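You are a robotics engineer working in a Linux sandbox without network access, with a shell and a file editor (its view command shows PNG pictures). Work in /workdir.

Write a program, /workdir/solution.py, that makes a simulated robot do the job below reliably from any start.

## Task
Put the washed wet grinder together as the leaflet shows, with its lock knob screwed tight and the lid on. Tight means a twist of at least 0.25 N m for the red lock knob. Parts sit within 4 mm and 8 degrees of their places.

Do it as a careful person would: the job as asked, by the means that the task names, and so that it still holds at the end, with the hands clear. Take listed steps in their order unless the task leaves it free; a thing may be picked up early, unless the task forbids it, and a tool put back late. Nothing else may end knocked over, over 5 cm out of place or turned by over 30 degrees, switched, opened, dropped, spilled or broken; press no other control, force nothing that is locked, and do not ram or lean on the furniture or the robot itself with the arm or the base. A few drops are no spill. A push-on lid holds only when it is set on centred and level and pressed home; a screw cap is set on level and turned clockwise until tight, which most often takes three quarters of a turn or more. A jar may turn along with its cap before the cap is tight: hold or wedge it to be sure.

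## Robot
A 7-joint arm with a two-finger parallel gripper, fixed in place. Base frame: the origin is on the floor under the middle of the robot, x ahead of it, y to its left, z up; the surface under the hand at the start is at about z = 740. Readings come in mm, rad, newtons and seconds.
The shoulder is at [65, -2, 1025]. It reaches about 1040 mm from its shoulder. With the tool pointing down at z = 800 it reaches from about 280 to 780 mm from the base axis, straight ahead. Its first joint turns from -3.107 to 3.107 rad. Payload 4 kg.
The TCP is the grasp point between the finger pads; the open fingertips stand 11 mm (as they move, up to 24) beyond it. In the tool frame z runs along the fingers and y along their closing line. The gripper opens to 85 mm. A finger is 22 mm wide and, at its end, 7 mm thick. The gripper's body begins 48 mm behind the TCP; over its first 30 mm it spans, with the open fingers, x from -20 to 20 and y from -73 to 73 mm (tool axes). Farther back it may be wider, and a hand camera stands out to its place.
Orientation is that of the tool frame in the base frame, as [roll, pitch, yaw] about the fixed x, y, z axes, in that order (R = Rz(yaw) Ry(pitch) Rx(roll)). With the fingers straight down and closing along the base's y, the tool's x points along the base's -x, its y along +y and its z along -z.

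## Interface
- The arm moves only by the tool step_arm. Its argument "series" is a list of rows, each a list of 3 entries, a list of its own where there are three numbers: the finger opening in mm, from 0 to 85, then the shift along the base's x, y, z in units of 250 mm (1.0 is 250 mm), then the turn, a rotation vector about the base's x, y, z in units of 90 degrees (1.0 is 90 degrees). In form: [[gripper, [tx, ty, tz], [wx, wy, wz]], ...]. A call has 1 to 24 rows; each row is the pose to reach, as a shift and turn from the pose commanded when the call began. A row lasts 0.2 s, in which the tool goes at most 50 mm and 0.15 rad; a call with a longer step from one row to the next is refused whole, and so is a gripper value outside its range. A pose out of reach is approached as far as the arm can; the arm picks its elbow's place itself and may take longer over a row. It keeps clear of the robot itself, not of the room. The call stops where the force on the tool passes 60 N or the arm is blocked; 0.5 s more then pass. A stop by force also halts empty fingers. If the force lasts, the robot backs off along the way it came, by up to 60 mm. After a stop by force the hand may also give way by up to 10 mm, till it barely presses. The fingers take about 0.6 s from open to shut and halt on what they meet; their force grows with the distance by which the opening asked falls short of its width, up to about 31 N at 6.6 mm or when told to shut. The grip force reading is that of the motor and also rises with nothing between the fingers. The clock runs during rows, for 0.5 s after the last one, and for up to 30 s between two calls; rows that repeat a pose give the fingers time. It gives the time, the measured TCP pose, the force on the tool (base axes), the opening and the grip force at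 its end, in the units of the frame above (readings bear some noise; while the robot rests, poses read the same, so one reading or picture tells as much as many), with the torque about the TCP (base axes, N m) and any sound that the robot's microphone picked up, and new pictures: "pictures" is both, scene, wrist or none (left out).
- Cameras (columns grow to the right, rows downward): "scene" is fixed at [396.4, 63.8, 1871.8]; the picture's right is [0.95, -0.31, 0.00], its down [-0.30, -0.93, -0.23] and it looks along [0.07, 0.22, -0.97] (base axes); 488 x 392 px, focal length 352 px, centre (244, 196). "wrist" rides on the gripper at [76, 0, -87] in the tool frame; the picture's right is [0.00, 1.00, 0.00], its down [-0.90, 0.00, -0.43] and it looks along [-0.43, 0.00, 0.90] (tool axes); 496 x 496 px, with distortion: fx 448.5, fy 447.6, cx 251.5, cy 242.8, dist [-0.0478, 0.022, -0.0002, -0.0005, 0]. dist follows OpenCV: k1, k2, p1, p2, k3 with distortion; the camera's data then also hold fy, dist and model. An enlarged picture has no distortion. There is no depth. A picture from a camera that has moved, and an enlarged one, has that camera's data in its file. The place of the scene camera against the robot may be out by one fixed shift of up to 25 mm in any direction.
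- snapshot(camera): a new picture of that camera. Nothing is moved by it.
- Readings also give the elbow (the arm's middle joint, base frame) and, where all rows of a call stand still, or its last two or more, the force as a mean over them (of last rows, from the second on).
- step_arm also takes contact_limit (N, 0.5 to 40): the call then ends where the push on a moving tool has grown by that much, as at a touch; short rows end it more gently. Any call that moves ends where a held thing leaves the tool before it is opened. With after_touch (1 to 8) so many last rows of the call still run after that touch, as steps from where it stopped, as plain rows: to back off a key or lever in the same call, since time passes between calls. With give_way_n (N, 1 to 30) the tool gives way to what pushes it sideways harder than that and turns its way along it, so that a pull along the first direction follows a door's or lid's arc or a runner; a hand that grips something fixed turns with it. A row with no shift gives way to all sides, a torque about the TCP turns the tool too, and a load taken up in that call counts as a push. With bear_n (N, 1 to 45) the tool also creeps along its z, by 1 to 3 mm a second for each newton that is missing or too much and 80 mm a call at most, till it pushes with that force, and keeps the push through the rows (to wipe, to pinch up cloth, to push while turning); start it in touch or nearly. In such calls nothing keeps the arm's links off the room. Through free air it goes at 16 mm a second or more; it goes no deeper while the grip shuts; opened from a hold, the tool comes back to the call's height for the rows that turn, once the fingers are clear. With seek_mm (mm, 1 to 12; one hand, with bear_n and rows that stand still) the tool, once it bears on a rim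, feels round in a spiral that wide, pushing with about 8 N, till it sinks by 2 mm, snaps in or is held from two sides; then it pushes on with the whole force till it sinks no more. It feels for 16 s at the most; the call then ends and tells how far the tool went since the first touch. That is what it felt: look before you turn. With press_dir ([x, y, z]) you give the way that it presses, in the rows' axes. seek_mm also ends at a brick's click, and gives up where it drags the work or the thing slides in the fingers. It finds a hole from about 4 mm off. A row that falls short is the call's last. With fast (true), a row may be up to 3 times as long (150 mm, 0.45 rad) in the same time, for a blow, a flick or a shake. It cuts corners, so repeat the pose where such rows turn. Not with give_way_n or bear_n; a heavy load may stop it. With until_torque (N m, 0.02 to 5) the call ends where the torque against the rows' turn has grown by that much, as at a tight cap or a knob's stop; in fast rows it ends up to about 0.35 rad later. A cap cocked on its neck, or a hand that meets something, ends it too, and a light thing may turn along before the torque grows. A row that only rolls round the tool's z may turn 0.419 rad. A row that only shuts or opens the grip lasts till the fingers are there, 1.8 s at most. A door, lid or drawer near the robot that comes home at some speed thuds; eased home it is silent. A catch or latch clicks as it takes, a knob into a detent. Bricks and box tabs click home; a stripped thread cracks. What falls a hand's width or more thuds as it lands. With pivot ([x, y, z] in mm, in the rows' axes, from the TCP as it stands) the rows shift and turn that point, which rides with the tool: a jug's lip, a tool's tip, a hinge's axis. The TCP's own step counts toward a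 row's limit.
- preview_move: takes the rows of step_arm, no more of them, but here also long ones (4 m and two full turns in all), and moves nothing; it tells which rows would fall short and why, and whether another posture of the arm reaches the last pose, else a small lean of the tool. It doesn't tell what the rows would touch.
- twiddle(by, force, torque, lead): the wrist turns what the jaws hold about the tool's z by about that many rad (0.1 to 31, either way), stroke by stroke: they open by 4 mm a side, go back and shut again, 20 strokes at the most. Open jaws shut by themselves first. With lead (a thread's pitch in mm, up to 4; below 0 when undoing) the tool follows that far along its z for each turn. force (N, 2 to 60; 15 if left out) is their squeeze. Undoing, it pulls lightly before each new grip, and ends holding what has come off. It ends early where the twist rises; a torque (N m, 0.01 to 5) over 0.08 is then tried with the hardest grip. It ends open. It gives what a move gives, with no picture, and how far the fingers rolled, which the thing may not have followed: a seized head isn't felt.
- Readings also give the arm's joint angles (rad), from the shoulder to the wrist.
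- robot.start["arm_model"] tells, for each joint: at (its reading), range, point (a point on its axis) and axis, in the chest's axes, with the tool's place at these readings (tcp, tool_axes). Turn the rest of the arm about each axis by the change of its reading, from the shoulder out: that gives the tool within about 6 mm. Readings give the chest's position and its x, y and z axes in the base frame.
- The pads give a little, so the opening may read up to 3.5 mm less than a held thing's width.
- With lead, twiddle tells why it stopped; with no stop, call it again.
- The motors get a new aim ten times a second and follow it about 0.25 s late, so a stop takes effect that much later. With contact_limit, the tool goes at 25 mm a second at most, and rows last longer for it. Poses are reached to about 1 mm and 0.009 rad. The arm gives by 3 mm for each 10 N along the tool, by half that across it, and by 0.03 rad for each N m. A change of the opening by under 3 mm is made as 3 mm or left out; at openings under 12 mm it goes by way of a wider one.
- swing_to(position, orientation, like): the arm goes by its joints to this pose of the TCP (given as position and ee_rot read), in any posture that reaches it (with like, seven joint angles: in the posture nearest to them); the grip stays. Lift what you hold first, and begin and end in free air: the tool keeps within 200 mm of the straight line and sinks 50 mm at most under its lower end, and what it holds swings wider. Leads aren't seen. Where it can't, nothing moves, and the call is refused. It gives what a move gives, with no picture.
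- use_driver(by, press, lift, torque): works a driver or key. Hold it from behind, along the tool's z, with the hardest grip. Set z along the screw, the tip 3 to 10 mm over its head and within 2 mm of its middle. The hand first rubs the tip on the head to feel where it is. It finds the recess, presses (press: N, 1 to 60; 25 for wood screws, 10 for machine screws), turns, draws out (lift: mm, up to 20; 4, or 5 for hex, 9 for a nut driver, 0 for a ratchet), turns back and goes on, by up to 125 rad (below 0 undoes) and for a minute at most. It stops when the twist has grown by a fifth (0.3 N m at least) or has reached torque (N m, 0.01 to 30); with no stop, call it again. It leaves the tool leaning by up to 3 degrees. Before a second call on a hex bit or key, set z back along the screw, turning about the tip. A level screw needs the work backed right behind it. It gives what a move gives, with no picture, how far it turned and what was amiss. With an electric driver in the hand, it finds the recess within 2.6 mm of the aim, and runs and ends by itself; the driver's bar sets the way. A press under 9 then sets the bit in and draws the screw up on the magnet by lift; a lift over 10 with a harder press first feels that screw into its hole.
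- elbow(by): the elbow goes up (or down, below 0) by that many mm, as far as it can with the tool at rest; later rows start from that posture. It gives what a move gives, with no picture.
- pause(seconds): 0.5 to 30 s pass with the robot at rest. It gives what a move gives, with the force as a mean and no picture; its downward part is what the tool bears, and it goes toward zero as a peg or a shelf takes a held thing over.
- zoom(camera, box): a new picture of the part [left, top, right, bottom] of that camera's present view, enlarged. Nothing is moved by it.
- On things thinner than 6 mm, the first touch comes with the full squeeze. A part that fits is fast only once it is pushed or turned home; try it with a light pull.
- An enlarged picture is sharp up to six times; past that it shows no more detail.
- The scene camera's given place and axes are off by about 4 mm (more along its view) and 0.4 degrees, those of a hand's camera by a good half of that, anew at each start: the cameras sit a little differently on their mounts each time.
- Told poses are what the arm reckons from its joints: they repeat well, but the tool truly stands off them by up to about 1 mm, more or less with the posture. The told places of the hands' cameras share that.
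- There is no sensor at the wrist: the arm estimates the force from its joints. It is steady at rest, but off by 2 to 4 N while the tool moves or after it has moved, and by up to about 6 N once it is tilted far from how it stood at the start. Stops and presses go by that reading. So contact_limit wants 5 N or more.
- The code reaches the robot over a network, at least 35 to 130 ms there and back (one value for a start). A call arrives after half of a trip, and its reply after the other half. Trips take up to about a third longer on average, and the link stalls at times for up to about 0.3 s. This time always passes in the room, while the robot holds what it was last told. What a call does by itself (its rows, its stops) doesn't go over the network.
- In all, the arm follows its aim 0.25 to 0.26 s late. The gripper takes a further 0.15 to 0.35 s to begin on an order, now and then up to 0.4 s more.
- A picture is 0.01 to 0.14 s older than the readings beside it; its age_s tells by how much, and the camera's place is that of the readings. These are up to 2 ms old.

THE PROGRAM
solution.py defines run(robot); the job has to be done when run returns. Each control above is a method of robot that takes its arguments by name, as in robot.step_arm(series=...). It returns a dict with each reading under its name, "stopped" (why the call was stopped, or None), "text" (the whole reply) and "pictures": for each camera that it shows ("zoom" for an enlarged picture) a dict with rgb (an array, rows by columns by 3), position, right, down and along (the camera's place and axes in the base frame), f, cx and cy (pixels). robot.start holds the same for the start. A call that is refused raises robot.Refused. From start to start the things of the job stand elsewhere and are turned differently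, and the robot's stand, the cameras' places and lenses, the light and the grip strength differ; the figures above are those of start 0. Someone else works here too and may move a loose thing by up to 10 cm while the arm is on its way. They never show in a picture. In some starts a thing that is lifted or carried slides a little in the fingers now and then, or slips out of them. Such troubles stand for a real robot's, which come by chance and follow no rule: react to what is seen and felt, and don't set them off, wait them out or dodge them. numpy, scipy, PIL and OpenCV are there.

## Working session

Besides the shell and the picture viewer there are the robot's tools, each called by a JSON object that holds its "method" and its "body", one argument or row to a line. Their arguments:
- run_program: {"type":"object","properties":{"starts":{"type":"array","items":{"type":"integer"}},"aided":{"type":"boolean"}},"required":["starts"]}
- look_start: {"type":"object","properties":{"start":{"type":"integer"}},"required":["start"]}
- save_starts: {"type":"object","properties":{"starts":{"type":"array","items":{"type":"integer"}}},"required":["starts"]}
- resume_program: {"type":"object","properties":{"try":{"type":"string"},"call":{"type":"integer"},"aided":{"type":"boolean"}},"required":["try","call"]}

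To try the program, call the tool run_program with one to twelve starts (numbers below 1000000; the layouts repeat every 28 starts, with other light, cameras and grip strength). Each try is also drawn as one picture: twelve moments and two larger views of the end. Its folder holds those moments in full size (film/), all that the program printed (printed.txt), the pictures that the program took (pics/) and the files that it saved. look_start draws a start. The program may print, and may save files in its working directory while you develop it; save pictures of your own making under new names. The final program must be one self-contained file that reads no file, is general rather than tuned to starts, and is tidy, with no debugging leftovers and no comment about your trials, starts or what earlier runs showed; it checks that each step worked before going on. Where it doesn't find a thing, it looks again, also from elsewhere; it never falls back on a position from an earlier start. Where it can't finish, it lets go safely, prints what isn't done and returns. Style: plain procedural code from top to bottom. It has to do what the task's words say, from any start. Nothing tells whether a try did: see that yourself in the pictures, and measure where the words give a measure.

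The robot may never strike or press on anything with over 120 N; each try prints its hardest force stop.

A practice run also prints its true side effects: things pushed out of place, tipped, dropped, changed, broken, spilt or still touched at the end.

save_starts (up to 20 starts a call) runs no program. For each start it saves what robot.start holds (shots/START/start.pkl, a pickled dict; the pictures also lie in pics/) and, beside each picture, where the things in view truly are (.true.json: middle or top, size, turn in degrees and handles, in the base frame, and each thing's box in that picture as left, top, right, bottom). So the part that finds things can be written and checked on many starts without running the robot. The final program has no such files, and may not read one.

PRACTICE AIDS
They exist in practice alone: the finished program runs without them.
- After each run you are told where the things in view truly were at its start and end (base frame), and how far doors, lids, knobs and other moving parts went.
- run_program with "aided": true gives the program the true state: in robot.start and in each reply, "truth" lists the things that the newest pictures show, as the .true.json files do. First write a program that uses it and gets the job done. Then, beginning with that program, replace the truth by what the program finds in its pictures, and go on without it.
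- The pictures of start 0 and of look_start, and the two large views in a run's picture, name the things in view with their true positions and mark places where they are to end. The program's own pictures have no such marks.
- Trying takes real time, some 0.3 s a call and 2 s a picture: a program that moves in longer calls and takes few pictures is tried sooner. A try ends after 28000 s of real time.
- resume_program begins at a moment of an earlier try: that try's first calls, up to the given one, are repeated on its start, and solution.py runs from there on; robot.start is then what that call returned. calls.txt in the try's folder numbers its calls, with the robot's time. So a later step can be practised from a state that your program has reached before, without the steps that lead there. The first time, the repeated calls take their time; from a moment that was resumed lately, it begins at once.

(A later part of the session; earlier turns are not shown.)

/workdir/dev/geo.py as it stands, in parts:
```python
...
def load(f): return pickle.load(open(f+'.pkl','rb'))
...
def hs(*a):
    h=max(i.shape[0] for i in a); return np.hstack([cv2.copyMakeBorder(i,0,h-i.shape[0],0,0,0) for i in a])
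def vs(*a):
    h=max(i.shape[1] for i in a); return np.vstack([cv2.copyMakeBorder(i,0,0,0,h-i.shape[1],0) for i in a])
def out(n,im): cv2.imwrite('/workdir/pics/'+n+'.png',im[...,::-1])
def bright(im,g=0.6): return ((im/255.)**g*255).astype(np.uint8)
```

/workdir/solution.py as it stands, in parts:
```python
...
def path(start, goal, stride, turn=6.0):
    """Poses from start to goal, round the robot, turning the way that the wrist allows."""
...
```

{"method": "run_program", "body": {
  "starts": [312,313,314,315,316,317,318,319,320,321,322,323],
  "aided": false
}}

```text
start 312: the program ran to its end; ended at 951 s after 440 calls; force stops 0; side effects: none; picture: runs/052_start312/film.png
truly, at the start (base frame, mm): grinder base middle [415.0, 495.0, 859.0], turned -35.0 degrees; black drive coupling middle [495.0, 207.0, 751.0], turned -47.0 degrees; grinder drum middle [89.0, 687.0, 806.0], turned -44.0 degrees; green washer middle [543.0, 156.0, 749.0], turned -47.0 degrees; roller cradle middle [765.0, 366.0, 761.0], turned -47.0 degrees; black sleeve middle [553.0, 269.0, 754.0], turned -47.0 degrees; coil spring middle [598.0, 222.0, 755.0], turned -47.0 degrees; brass collar middle [723.0, 134.0, 748.0], turned -47.0 degrees; clear drum lid middle [259.0, 862.0, 783.0], turned -44.0 degrees; roller stone middle [640.0, 324.0, 784.0], turned -47.0 degrees; orange wiper middle [603.0, 123.0, 777.0], turned -47.0 degrees; roller stone middle [723.0, 236.0, 784.0], turned -47.0 degrees; orange wiper middle [651.0, 72.0, 777.0], turned -47.0 degrees; red lock knob middle [801.0, 211.0, 756.0], turned -47.0 degrees
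truly, at the end (base frame, mm): grinder base middle [415.0, 495.0, 859.0], turned -35.0 degrees; grinder drum middle [376.0, 523.0, 889.0], turned -97.0 degrees; roller cradle middle [375.0, 522.0, 900.0], turned -36.0 degrees; black sleeve middle [375.0, 521.0, 927.0], turned -109.0 degrees; clear drum lid middle [375.0, 521.0, 985.0], turned -59.0 degrees; roller stone middle [330.0, 554.0, 894.0], turned 144.0 degrees; orange wiper middle [332.0, 461.0, 891.0], turned 144.0 degrees; roller stone middle [419.0, 490.0, 894.0], turned -35.0 degrees; orange wiper middle [419.0, 583.0, 891.0], turned -36.0 degrees; red lock knob middle [375.0, 522.0, 980.0], turned 38.0 degrees
The stone, attempt 1: it slipped out of the fingers.
The grinder is put together, with its knob tight and its lid on.

start 313: the program ran to its end; ended at 964 s after 466 calls; force stops 0; side effects: none; picture: runs/052_start313/film.png
truly, at the start (base frame, mm): grinder base middle [291.0, 475.0, 859.0], turned -35.0 degrees; black drive coupling middle [389.0, 156.0, 751.0], turned -45.0 degrees; grinder drum middle [-53.0, 665.0, 806.0], turned -48.0 degrees; green washer middle [438.0, 106.0, 749.0], turned -45.0 degrees; roller cradle middle [654.0, 322.0, 761.0], turned -45.0 degrees; black sleeve middle [445.0, 219.0, 754.0], turned -45.0 degrees; coil spring middle [491.0, 173.0, 755.0], turned -45.0 degrees; brass collar middle [619.0, 88.0, 748.0], turned -45.0 degrees; clear drum lid middle [128.0, 829.0, 783.0], turned -48.0 degrees; roller stone middle [531.0, 276.0, 784.0], turned -45.0 degrees; orange wiper middle [499.0, 75.0, 777.0], turned -45.0 degrees; roller stone middle [616.0, 191.0, 784.0], turned -45.0 degrees; orange wiper middle [549.0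, 25.0, 777.0], turned -45.0 degrees; red lock knob middle [695.0, 168.0, 756.0], turned -45.0 degrees; blue tray middle [576.0, 202.0, 762.0], turned -45.0 degrees
truly, at the end (base frame, mm): grinder base middle [291.0, 475.0, 859.0], turned -35.0 degrees; grinder drum middle [252.0, 503.0, 889.0], turned -94.0 degrees; green washer middle [252.0, 503.0, 878.0], turned -6.0 degrees; roller cradle middle [252.0, 503.0, 900.0], turned -36.0 degrees; black sleeve middle [252.0, 503.0, 927.0], turned -109.0 degrees; clear drum lid middle [252.0, 503.0, 985.0], turned -64.0 degrees; roller stone middle [296.0, 471.0, 894.0], turned -36.0 degrees; orange wiper middle [297.0, 563.0, 891.0], turned -36.0 degrees; roller stone middle [209.0, 534.0, 894.0], turned 144.0 degrees; orange wiper middle [209.0, 442.0, 891.0], turned 144.0 degrees; red lock knob middle [252.0, 503.0, 980.0], turned 42.0 degrees
The collar, attempt 1: it slipped out of the fingers.
The grinder is put together, with its knob tight and its lid on.

start 314: the program ran to its end; ended at 953 s after 456 calls; force stops 0; side effects: none; picture: runs/052_start314/film.png
truly, at the start (base frame, mm): grinder base middle [299.0, 419.0, 859.0], turned -33.0 degrees; black drive coupling middle [438.0, 139.0, 751.0], turned -47.0 degrees; grinder drum middle [-18.0, 644.0, 806.0], turned -46.0 degrees; green washer middle [486.0, 87.0, 749.0], turned -47.0 degrees; roller cradle middle [708.0, 296.0, 761.0], turned -47.0 degrees; black sleeve middle [496.0, 200.0, 754.0], turned -47.0 degrees; coil spring middle [541.0, 153.0, 755.0], turned -47.0 degrees; brass collar middle [665.0, 64.0, 748.0], turned -47.0 degrees; clear drum lid middle [157.0, 813.0, 783.0], turned -46.0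 degrees; roller stone middle [583.0, 255.0, 784.0], turned -47.0 degrees; orange wiper middle [545.0, 54.0, 777.0], turned -47.0 degrees; roller stone middle [665.0, 167.0, 784.0], turned -47.0 degrees; orange wiper middle [593.0, 3.0, 777.0], turned -47.0 degrees; red lock knob middle [744.0, 141.0, 756.0], turned -47.0 degrees; blue tray middle [626.0, 178.0, 762.0], turned -47.0 degrees
truly, at the end (base frame, mm): grinder base middle [299.0, 419.0, 859.0], turned -33.0 degrees; grinder drum middle [259.0, 446.0, 889.0], turned -94.0 degrees; roller cradle middle [259.0, 445.0, 900.0], turned -33.0 degrees; black sleeve middle [259.0, 445.0, 927.0], turned -105.0 degrees; clear drum lid middle [259.0, 445.0, 985.0], turned -60.0 degrees; roller stone middle [305.0, 416.0, 894.0], turned -32.0 degrees; orange wiper middle [299.0, 509.0, 891.0], turned -33.0 degrees; roller stone middle [214.0, 474.0, 894.0], turned 148.0 degrees; orange wiper middle [219.0, 382.0, 891.0], turned 147.0 degrees; red lock knob middle [259.0, 445.0, 980.0], turned 39.0 degrees
The stone, attempt 1: it slipped out of the fingers.
The grinder is put together, with its knob tight and its lid on.

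start 315: the program ran to its end; ended at 953 s after 455 calls; force stops 0; side effects: none; picture: runs/052_start315/film.png
truly, at the start (base frame, mm): grinder base middle [406.0, -313.0, 859.0], turned -154.0 degrees; black drive coupling middle [125.0, -437.0, 751.0], turned -134.0 degrees; grinder drum middle [641.0, 24.0, 806.0], turned -134.0 degrees; green washer middle [77.0, -487.0, 749.0], turned -134.0 degrees; roller cradle middle [298.0, -698.0, 761.0], turned -134.0 degrees; black sleeve middle [190.0, -492.0, 754.0], turned -134.0 degrees; coil spring middle [145.0, -539.0, 755.0], turned -134.0 degrees; brass collar middle [63.0, -668.0, 748.0], turned -134.0 degrees; clear drum lid middle [816.0, -145.0, 783.0], turned -134.0 degrees; roller stone middle [249.0, -575.0, 784.0], turned -134.0 degrees; orange wiper middle [47.0, -549.0, 777.0], turned -134.0 degrees; roller stone middle [166.0, -662.0, 784.0], turned -134.0 degrees; orange wiper middle [-1.0, -599.0, 777.0], turned -134.0 degrees; red lock knob middle [144.0, -742.0, 756.0], turned -134.0 degrees
truly, at the end (base frame, mm): grinder base middle [406.0, -313.0, 859.0], turned -154.0 degrees; grinder drum middle [450.0, -292.0, 889.0], turned -156.0 degrees; green washer middle [449.0, -293.0, 878.0], turned -109.0 degrees; roller cradle middle [449.0, -291.0, 900.0], turned -153.0 degrees; black sleeve middle [450.0, -292.0, 927.0], turned 147.0 degrees; clear drum lid middle [448.0, -292.0, 985.0], turned -156.0 degrees; roller stone middle [497.0, -267.0, 894.0], turned 26.0 degrees; orange wiper middle [415.0, -224.0, 891.0], turned 27.0 degrees; roller stone middle [401.0, -315.0, 894.0], turned -153.0 degrees; orange wiper middle [483.0, -358.0, 891.0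], turned -153.0 degrees; red lock knob middle [449.0, -292.0, 980.0], turned -86.0 degrees
The stone, attempt 1: it slipped out of the fingers.
The grinder is put together, with its knob tight and its lid on.

start 316: the program ran to its end; ended at 914 s after 428 calls; force stops 0; side effects: none; picture: runs/052_start316/film.png
truly, at the start (base frame, mm): grinder base middle [381.0, 329.0, 859.0], turned -39.0 degrees; black drive coupling middle [495.0, 49.0, 751.0], turned -45.0 degrees; grinder drum middle [78.0, 580.0, 806.0], turned -43.0 degrees; green washer middle [544.0, 0.0, 749.0], turned -45.0 degrees; roller cradle middle [760.0, 216.0, 761.0], turned -45.0 degrees; black sleeve middle [552.0, 113.0, 754.0], turned -45.0 degrees; brass collar middle [725.0, -18.0, 748.0], turned -45.0 degrees; clear drum lid middle [244.0, 759.0, 783.0], turned -43.0 degrees; roller stone middle [637.0, 170.0, 784.0], turned -45.0 degrees; orange wiper middle [605.0, -31.0, 777.0], turned -45.0 degrees; roller stone middle [722.0, 85.0, 784.0], turned -45.0 degrees; orange wiper middle [655.0, -81.0, 777.0], turned -45.0 degrees; red lock knob middle [801.0, 62.0, 756.0], turned -45.0 degrees
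truly, at the end (base frame, mm): grinder base middle [381.0, 329.0, 859.0], turned -39.0 degrees; grinder drum middle [344.0, 360.0, 889.0], turned -96.0 degrees; roller cradle middle [343.0, 360.0, 900.0], turned -37.0 degrees; black sleeve middle [344.0, 360.0, 927.0], turned -100.0 degrees; clear drum lid middle [343.0, 359.0, 985.0], turned -67.0 degrees; roller stone middle [300.0, 393.0, 894.0], turned 143.0 degrees; orange wiper middle [298.0, 300.0, 891.0], turned 143.0 degrees; roller stone middle [387.0, 327.0, 894.0], turned -38.0 degrees; orange wiper middle [388.0, 420.0, 891.0], turned -37.0 degrees; red lock knob middle [343.0, 360.0, 980.0], turned 27.0 degrees
The grinder is put together, with its knob tight and its lid on.

start 317: the program ran to its end; ended at 978 s after 462 calls; force stops 0; side effects: none; picture: runs/052_start317/film.png
truly, at the start (base frame, mm): grinder base middle [360.0, 417.0, 859.0], turned -62.0 degrees; black drive coupling middle [495.0, 120.0, 751.0], turned -45.0 degrees; grinder drum middle [52.0, 641.0, 806.0], turned -45.0 degrees; green washer middle [544.0, 71.0, 749.0], turned -45.0 degrees; roller cradle middle [760.0, 286.0, 761.0], turned -45.0 degrees; black sleeve middle [552.0, 184.0, 754.0], turned -45.0 degrees; coil spring middle [598.0, 138.0, 755.0], turned -45.0 degrees; brass collar middle [725.0, 53.0, 748.0], turned -45.0 degrees; clear drum lid middle [223.0, 814.0, 783.0], turned -45.0 degrees; roller stone middle [637.0, 241.0, 784.0], turned -45.0 degrees; orange wiper middle [605.0, 40.0, 777.0], turned -45.0 degrees; roller stone middle [722.0, 156.0, 784.0], turned -45.0 degrees; orange wiper middle [655.0, -10.0, 777.0], turned -45.0 degrees; red lock knob middle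 [801.0, 132.0, 756.0], turned -45.0 degrees
truly, at the end (base frame, mm): grinder base middle [360.0, 417.0, 859.0], turned -62.0 degrees; grinder drum middle [338.0, 461.0, 889.0], turned -61.0 degrees; roller cradle middle [338.0, 460.0, 900.0], turned -61.0 degrees; black sleeve middle [338.0, 460.0, 927.0], turned -128.0 degrees; clear drum lid middle [338.0, 460.0, 985.0], turned -63.0 degrees; roller stone middle [312.0, 506.0, 894.0], turned 119.0 degrees; orange wiper middle [273.0, 423.0, 891.0], turned 119.0 degrees; roller stone middle [365.0, 412.0, 894.0], turned -62.0 degrees; orange wiper middle [403.0, 497.0, 891.0], turned -61.0 degrees; red lock knob middle [338.0, 460.0, 980.0], turned 4.0 degrees
The grinder is put together, with its knob tight and its lid on.

start 318: the program ran to its end; ended at 941 s after 425 calls; force stops 0; side effects: none; picture: runs/052_start318/film.png
truly, at the start (base frame, mm): grinder base middle [396.0, 456.0, 859.0], turned -58.0 degrees; black drive coupling middle [503.0, 133.0, 751.0], turned -46.0 degrees; grinder drum middle [51.0, 638.0, 806.0], turned -44.0 degrees; green washer middle [551.0, 82.0, 749.0], turned -46.0 degrees; roller cradle middle [771.0, 293.0, 761.0], turned -46.0 degrees; black sleeve middle [561.0, 195.0, 754.0], turned -46.0 degrees; coil spring middle [606.0, 148.0, 755.0], turned -46.0 degrees; brass collar middle [731.0, 60.0, 748.0], turned -46.0 degrees; clear drum lid middle [221.0, 813.0, 783.0], turned -44.0 degrees; roller stone middle [647.0, 250.0, 784.0], turned -46.0 degrees; orange wiper middle [611.0, 49.0, 777.0], turned -46.0 degrees; roller stone middle [730.0, 163.0, 784.0], turned -46.0 degrees; orange wiper middle [660.0, -1.0, 777.0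], turned -46.0 degrees; red lock knob middle [809.0, 138.0, 756.0], turned -46.0 degrees
truly, at the end (base frame, mm): grinder base middle [396.0, 456.0, 859.0], turned -58.0 degrees; grinder drum middle [371.0, 497.0, 889.0], turned -58.0 degrees; green washer middle [370.0, 497.0, 878.0], turned -35.0 degrees; roller cradle middle [371.0, 497.0, 900.0], turned -56.0 degrees; black sleeve middle [370.0, 497.0, 927.0], turned -126.0 degrees; clear drum lid middle [370.0, 497.0, 985.0], turned -65.0 degrees; roller stone middle [400.0, 453.0, 894.0], turned -57.0 degrees; orange wiper middle [309.0, 455.0, 891.0], turned 124.0 degrees; roller stone middle [338.0, 543.0, 894.0], turned 124.0 degrees; orange wiper middle [433.0, 539.0, 891.0], turned -56.0 degrees; red lock knob middle [370.0, 497.0, 980.0], turned 14.0 degrees
The grinder is put together, with its knob tight and its lid on.

start 319: the program ran to its end; ended at 965 s after 447 calls; force stops 0; side effects: none; picture: runs/052_start319/film.png
truly, at the start (base frame, mm): grinder base middle [423.0, 470.0, 859.0], turned -32.0 degrees; black drive coupling middle [532.0, 150.0, 751.0], turned -43.0 degrees; grinder drum middle [105.0, 668.0, 806.0], turned -44.0 degrees; green washer middle [583.0, 103.0, 749.0], turned -43.0 degrees; roller cradle middle [791.0, 325.0, 761.0], turned -43.0 degrees; black sleeve middle [586.0, 216.0, 754.0], turned -43.0 degrees; coil spring middle [634.0, 171.0, 755.0], turned -43.0 degrees; brass collar middle [764.0, 91.0, 748.0], turned -43.0 degrees; clear drum lid middle [275.0, 843.0, 783.0], turned -44.0 degrees; roller stone middle [670.0, 276.0, 784.0], turned -43.0 degrees; orange wiper middle [645.0, 74.0, 777.0], turned -43.0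 degrees; roller stone middle [757.0, 194.0, 784.0], turned -43.0 degrees; orange wiper middle [696.0, 26.0, 777.0], turned -43.0 degrees; red lock knob middle [838.0, 173.0, 756.0], turned -43.0 degrees
truly, at the end (base frame, mm): grinder base middle [423.0, 470.0, 859.0], turned -32.0 degrees; grinder drum middle [383.0, 497.0, 889.0], turned -47.0 degrees; roller cradle middle [384.0, 496.0, 900.0], turned -32.0 degrees; black sleeve middle [382.0, 496.0, 927.0], turned -104.0 degrees; clear drum lid middle [383.0, 496.0, 985.0], turned -59.0 degrees; roller stone middle [428.0, 467.0, 894.0], turned -32.0 degrees; orange wiper middle [344.0, 432.0, 891.0], turned 148.0 degrees; roller stone middle [337.0, 525.0, 894.0], turned 147.0 degrees; orange wiper middle [424.0, 559.0, 891.0], turned -32.0 degrees; red lock knob middle [383.0, 496.0, 980.0], turned 39.0 degrees
The drum, attempt 1: it slipped out of the fingers.
The grinder is put together, with its knob tight and its lid on.

start 320: the program ran to its end; ended at 933 s after 430 calls; force stops 0; side effects: none; picture: runs/052_start320/film.png
truly, at the start (base frame, mm): grinder base middle [395.0, 351.0, 859.0], turned -56.0 degrees; black drive coupling middle [495.0, 49.0, 751.0], turned -45.0 degrees; grinder drum middle [85.0, 612.0, 806.0], turned -50.0 degrees; green washer middle [544.0, 0.0, 749.0], turned -45.0 degrees; roller cradle middle [760.0, 216.0, 761.0], turned -45.0 degrees; black sleeve middle [552.0, 113.0, 754.0], turned -45.0 degrees; coil spring middle [598.0, 67.0, 755.0], turned -45.0 degrees; brass collar middle [725.0, -18.0, 748.0], turned -45.0 degrees; clear drum lid middle [272.0, 768.0, 783.0], turned -50.0 degrees; roller stone middle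 [637.0, 170.0, 784.0], turned -45.0 degrees; orange wiper middle [605.0, -31.0, 777.0], turned -45.0 degrees; roller stone middle [722.0, 85.0, 784.0], turned -45.0 degrees; orange wiper middle [655.0, -81.0, 777.0], turned -45.0 degrees; red lock knob middle [801.0, 62.0, 756.0], turned -45.0 degrees
truly, at the end (base frame, mm): grinder base middle [395.0, 351.0, 859.0], turned -56.0 degrees; grinder drum middle [368.0, 391.0, 889.0], turned -64.0 degrees; green washer middle [369.0, 391.0, 878.0], turned -12.0 degrees; roller cradle middle [368.0, 391.0, 900.0], turned -55.0 degrees; black sleeve middle [368.0, 391.0, 927.0], turned -115.0 degrees; clear drum lid middle [369.0, 390.0, 985.0], turned -73.0 degrees; roller stone middle [399.0, 348.0, 894.0], turned -56.0 degrees; orange wiper middle [307.0, 347.0, 891.0], turned 125.0 degrees; roller stone middle [337.0, 435.0, 894.0], turned 125.0 degrees; orange wiper middle [429.0, 435.0, 891.0], turned -55.0 degrees; red lock knob middle [368.0, 391.0, 980.0], turned 20.0 degrees
The grinder is put together, with its knob tight and its lid on.

start 321: the program ran to its end; ended at 915 s after 424 calls; force stops 0; side effects: none; picture: runs/052_start321/film.png
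truly, at the start (base frame, mm): grinder base middle [394.0, 341.0, 859.0], turned -46.0 degrees; black drive coupling middle [495.0, 49.0, 751.0], turned -45.0 degrees; grinder drum middle [92.0, 597.0, 806.0], turned -47.0 degrees; green washer middle [544.0, 0.0, 749.0], turned -45.0 degrees; roller cradle middle [760.0, 216.0, 761.0], turned -45.0 degrees; black sleeve middle [552.0, 113.0, 754.0], turned -45.0 degrees; coil spring middle [598.0, 67.0, 755.0], turned -45.0 degrees; brass collar middle [725.0, -18.0, 748.0], turned -45.0 degrees; clear drum lid middle [271.0, 762.0, 783.0], turned -47.0 degrees; roller stone middle [637.0, 170.0, 784.0], turned -45.0 degrees; orange wiper middle [605.0, -31.0, 777.0], turned -45.0 degrees; roller stone middle [722.0, 85.0, 784.0], turned -45.0 degrees; orange wiper middle [655.0, -81.0, 777.0], turned -45.0 degrees; red lock knob middle [801.0, 62.0, 756.0], turned -45.0 degrees; blue tray middle [682.0, 95.0, 762.0], turned -45.0 degrees
truly, at the end (base frame, mm): grinder base middle [394.0, 341.0, 859.0], turned -46.0 degrees; grinder drum middle [361.0, 376.0, 889.0], turned -105.0 degrees; green washer middle [361.0, 375.0, 878.0], turned -1.0 degrees; roller cradle middle [361.0, 376.0, 900.0], turned -46.0 degrees; black sleeve middle [360.0, 376.0, 927.0], turned -105.0 degrees; clear drum lid middle [362.0, 374.0, 985.0], turned -70.0 degrees; roller stone middle [398.0, 336.0, 894.0], turned -47.0 degrees; orange wiper middle [307.0, 324.0, 891.0], turned 134.0 degrees; roller stone middle [323.0, 415.0, 894.0], turned 134.0 degrees; orange wiper middle [415.0, 428.0, 891.0], turned -46.0 degrees; red lock knob middle [361.0, 375.0, 980.0], turned 22.0 degrees
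The grinder is put together, with its knob tight and its lid on.

start 322: the program ran to its end; ended at 974 s after 444 calls; force stops 0; side effects: none; picture: runs/052_start322/film.png
truly, at the start (base frame, mm): grinder base middle [408.0, 502.0, 859.0], turned -44.0 degrees; black drive coupling middle [529.0, 156.0, 751.0], turned -44.0 degrees; grinder drum middle [130.0, 685.0, 806.0], turned -39.0 degrees; green washer middle [579.0, 107.0, 749.0], turned -44.0 degrees; roller cradle middle [791.0, 327.0, 761.0], turned -44.0 degrees; black sleeve middle [584.0, 220.0, 754.0], turned -44.0 degrees; coil spring middle [631.0, 175.0, 755.0], turned -44.0 degrees; brass collar middle [760.0, 93.0, 748.0], turned -44.0 degrees; clear drum lid middle [285.0, 874.0, 783.0], turned -39.0 degrees; roller stone middle [668.0, 279.0, 784.0], turned -44.0 degrees; orange wiper middle [641.0, 77.0, 777.0], turned -44.0 degrees; roller stone middle [755.0, 195.0, 784.0], turned -44.0 degrees; orange wiper middle [691.0, 28.0, 777.0], turned -44.0 degrees; red lock knob middle [835.0, 173.0, 756.0], turned -44.0 degrees
truly, at the end (base frame, mm): grinder base middle [408.0, 502.0, 859.0], turned -44.0 degrees; grinder drum middle [373.0, 536.0, 889.0], turned -47.0 degrees; green washer middle [374.0, 535.0, 878.0], turned -8.0 degrees; roller cradle middle [374.0, 535.0, 900.0], turned -43.0 degrees; black sleeve middle [374.0, 535.0, 927.0], turned -111.0 degrees; clear drum lid middle [373.0, 536.0, 985.0], turned -55.0 degrees; roller stone middle [414.0, 498.0, 894.0], turned -42.0 degrees; orange wiper middle [323.0, 480.0, 891.0], turned 137.0 degrees; roller stone middle [334.0, 571.0, 894.0], turned 137.0 degrees; orange wiper middle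 [425.0, 591.0, 891.0], turned -43.0 degrees; red lock knob middle [373.0, 535.0, 980.0], turned 32.0 degrees
The grinder is put together, with its knob tight and its lid on.

start 323: the program ran to its end; ended at 966 s after 443 calls; force stops 0; side effects: none; picture: runs/052_start323/film.png
truly, at the start (base frame, mm): grinder base middle [442.0, 453.0, 859.0], turned -52.0 degrees; black drive coupling middle [543.0, 175.0, 751.0], turned -47.0 degrees; grinder drum middle [113.0, 667.0, 806.0], turned -45.0 degrees; green washer middle [590.0, 123.0, 749.0], turned -47.0 degrees; roller cradle middle [814.0, 331.0, 761.0], turned -47.0 degrees; black sleeve middle [602.0, 236.0, 754.0], turned -47.0 degrees; coil spring middle [646.0, 189.0, 755.0], turned -47.0 degrees; brass collar middle [770.0, 99.0, 748.0], turned -47.0 degrees; clear drum lid middle [286.0, 839.0, 783.0], turned -45.0 degrees; roller stone middle [689.0, 290.0, 784.0], turned -47.0 degrees; orange wiper middle [650.0, 90.0, 777.0], turned -47.0 degrees; roller stone middle [770.0, 202.0, 784.0], turned -47.0 degrees; orange wiper middle [697.0, 39.0, 777.0], turned -47.0 degrees; red lock knob middle [849.0, 175.0, 756.0], turned -47.0 degrees
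truly, at the end (base frame, mm): grinder base middle [442.0, 453.0, 859.0], turned -52.0 degrees; grinder drum middle [413.0, 492.0, 889.0], turned -51.0 degrees; roller cradle middle [413.0, 491.0, 900.0], turned -51.0 degrees; black sleeve middle [412.0, 491.0, 927.0], turned -124.0 degrees; brass collar middle [412.0, 491.0, 963.0], turned -17.0 degrees; clear drum lid middle [413.0, 493.0, 985.0], turned -75.0 degrees; roller stone middle [446.0, 450.0, 894.0], turned -51.0 degrees; orange wiper middle [355.0, 444.0, 891.0], turned 129.0 degrees; roller stone middle [379.0, 533.0, 894.0], turned 129.0 degrees; orange wiper middle [471.0, 539.0, 891.0], turned -51.0 degrees; red lock knob middle [412.0, 491.0, 980.0], turned 15.0 degrees
The grinder is put together, with its knob tight and its lid on.
```

```bash
cd /workdir && cmp solution.py solution_052.py && cmp solution.py runs/052_start323/solution.py && echo same; for s in 312 314 315 319 313; do echo "== $s"; python3 - <<E
import glob,json,os
o=[]
for f in sorted(glob.glob('runs/052_start$s/pics/*_wrist.json')):
    p=json.load(open(f))['position']; o.append('%s:%d,%d,%d'%(os.path.basename(f)[:3],*p))
print(' '.join(o[6:]))
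E
done
```

```text
same
== 312
019:618,35,1352 022:515,229,987 057:89,746,1126 072:377,603,1210 096:574,167,988 128:776,378,988 162:774,181,983 176:642,141,1185 178:601,258,1183 180:774,172,984 206:692,269,984 235:651,169,1052 237:748,65,1051 271:590,15,1052 273:493,118,1052 303:618,305,969 331:648,244,982 360:782,146,977 387:848,221,984 466:259,860,1054
== 314
018:100,555,1351 021:-34,550,1351 025:461,160,987 063:-27,701,1123 078:241,526,1208 104:516,94,989 135:719,306,987 170:635,199,984 183:582,180,1187 185:525,298,1189 188:636,199,984 214:718,113,984 241:542,150,1053 243:641,48,1054 280:579,-105,1053 282:483,-2,1053 313:563,231,968 342:593,170,982 370:726,70,977 399:816,156,972 481:159,837,1049
== 315
019:615,-66,1351 021:597,159,1351 025:117,-464,987 060:699,28,1123 075:516,-246,1208 101:77,-518,988 133:308,-709,988 167:115,-717,984 179:91,-599,1183 181:215,-580,1183 183:111,-720,984 211:196,-632,985 238:96,-596,1053 240:-2,-695,1052 274:-62,-544,1052 276:31,-440,1053 306:208,-564,971 333:155,-591,983 362:63,-728,977 366:64,-728,977 368:85,-679,977 397:161,-793,982 478:857,-154,1041
== 319
019:107,555,1352 023:552,172,988 059:107,725,1123 073:183,577,1184 075:58,591,1183 078:147,725,1124 092:336,563,1208 115:615,109,988 146:802,336,989 179:723,222,984 206:807,136,984 233:690,120,1052 235:790,22,1051 271:639,-36,1051 273:536,58,1052 303:655,243,969 331:686,185,982 359:825,97,977 388:873,183,990 471:277,845,1057
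== 313
018:79,557,1351 021:-34,549,1351 024:-28,513,1219 026:175,510,1217 028:365,427,1218 031:503,276,1218 033:577,85,1218 035:571,-120,1218 038:410,177,988 073:-64,722,1125 087:231,581,1206 113:470,113,988 145:667,334,988 178:584,223,984 204:670,139,984 231:496,171,1052 233:596,74,1053 270:541,-85,1052 272:441,14,1053 302:510,257,969 331:543,193,981 335:542,192,982 337:585,137,982 365:679,98,977 377:596,17,1187 379:575,147,1188 381:680,98,977 410:768,187,973 489:129,848,1050
```

View /workdir/runs/052_start319/film.png

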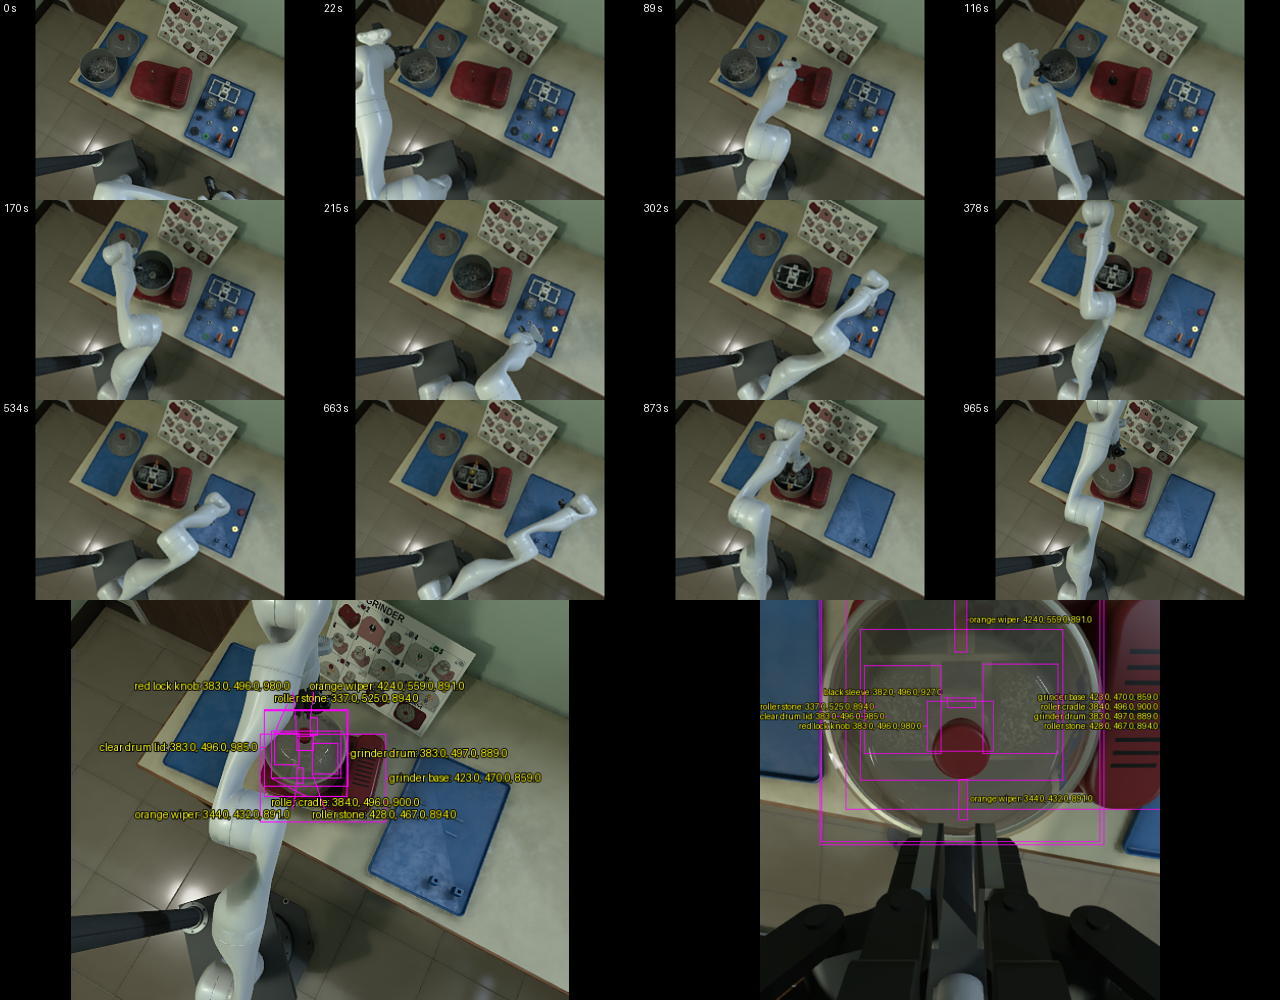

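```bash
cd /workdir/dev && cat > t60.py <<'E'
from core import *
import json
ims=[]
for s in range(312,324):
    d='../runs/052_start%d/pics/'%s
    W=sorted(glob.glob(d+'*_wrist.png')); Z=sorted(glob.glob(d+'*_zoom.png'))
    pos=lambda f:np.array(json.load(open(f[:-3]+'json'))['position'])
    k=len(W)-1
    while np.linalg.norm(pos(W[k])-pos(W[-1]))<250: k-=1
    f=[z for z in Z if z<W[k]][-1]
    im=cv2.resize(bright(cv2.imread(f)[...,::-1],0.8),(200,200)); cv2.putText(im,str(s),(4,16),0,.55,(255,0,255),2); ims.append(im)
out('a',vs(hs(*ims[:6]),hs(*ims[6:])))
E
python3 t60.py; cd ..; sed -n 1,45p solution.py; grep -n "open(\|pickle\|import \|truth\|sleep" solution.py; grep -n -i "start [0-9]\|trial\|earlier\|debug\|TODO" solution.py; python3 - <<'E'
import ast,re
s=open('/workdir/solution.py').read(); t=ast.parse(s)
names=[n.name for n in t.body if isinstance(n,(ast.FunctionDef,ast.ClassDef))]+[x.id for n in t.body if isinstance(n,ast.Assign) for g in n.targets for x in ast.walk(g) if isinstance(x,ast.Name)]
print('unused:',[n for n in names if len(re.findall(r'\b%s\b'%n,s))<2])
E
```

```text
"""Assemble the wet grinder in the order of its leaflet.

Lengths are in mm and angles in degrees. Poses are 4 x 4 matrices in the robot's base frame.
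A part's own frame has its origin in the middle of its underside, with z up.
"""
import cv2
import numpy as np
from scipy.spatial.transform import Rotation

EX = np.array([1.0, 0.0, 0.0])
EZ = np.array([0.0, 0.0, 1.0])
SHOULDER = np.array([62.0, 0.0, 1025.0])
REACH = 724.0  # of the wrist, from the shoulder
TABLE = 740.0
TRAY = TABLE + 4
TIP = 239.0  # of the grinder's shaft, over the table
PITCH = 1.25  # of its thread
THREAD = 6.7  # how far the knob goes down on it
MOUTH = 13.0  # of the drum's bore, over the drum's foot
CLEAR_HEIGHT = TABLE + TIP + 60
KNOB_TORQUE = 0.45  # N m, well over the 0.25 asked for, as the arm only estimates it


class Unfinished(Exception):
    """The job can't be taken further."""


class Mishap(Exception):
    """This attempt at a step went wrong."""


# ---------------------------------------------------------------- poses

def pose(at=(0, 0, 0), yaw=0.0, pitch=0.0, roll=0.0):
    T = np.eye(4)
    T[:3, :3] = Rotation.from_euler("xyz", [roll, pitch, yaw], degrees=True).as_matrix()
    T[:3, 3] = at
    return T


def nudge(step):
    """The pose of a small step: three shifts and a rotation vector."""
    T = np.eye(4)
    T[:3, :3] = Rotation.from_rotvec(step[3:], degrees=True).as_matrix()
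    T[:3, 3] = step[:3]
6:import cv2
7:import numpy as np
8:from scipy.spatial.transform import Rotation
unused: ['run']
```

View /workdir/pics/a.png

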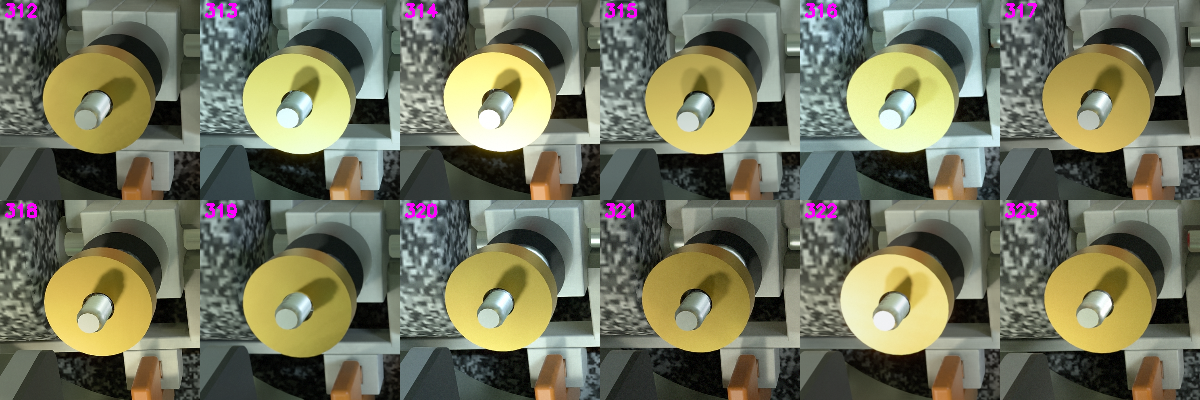

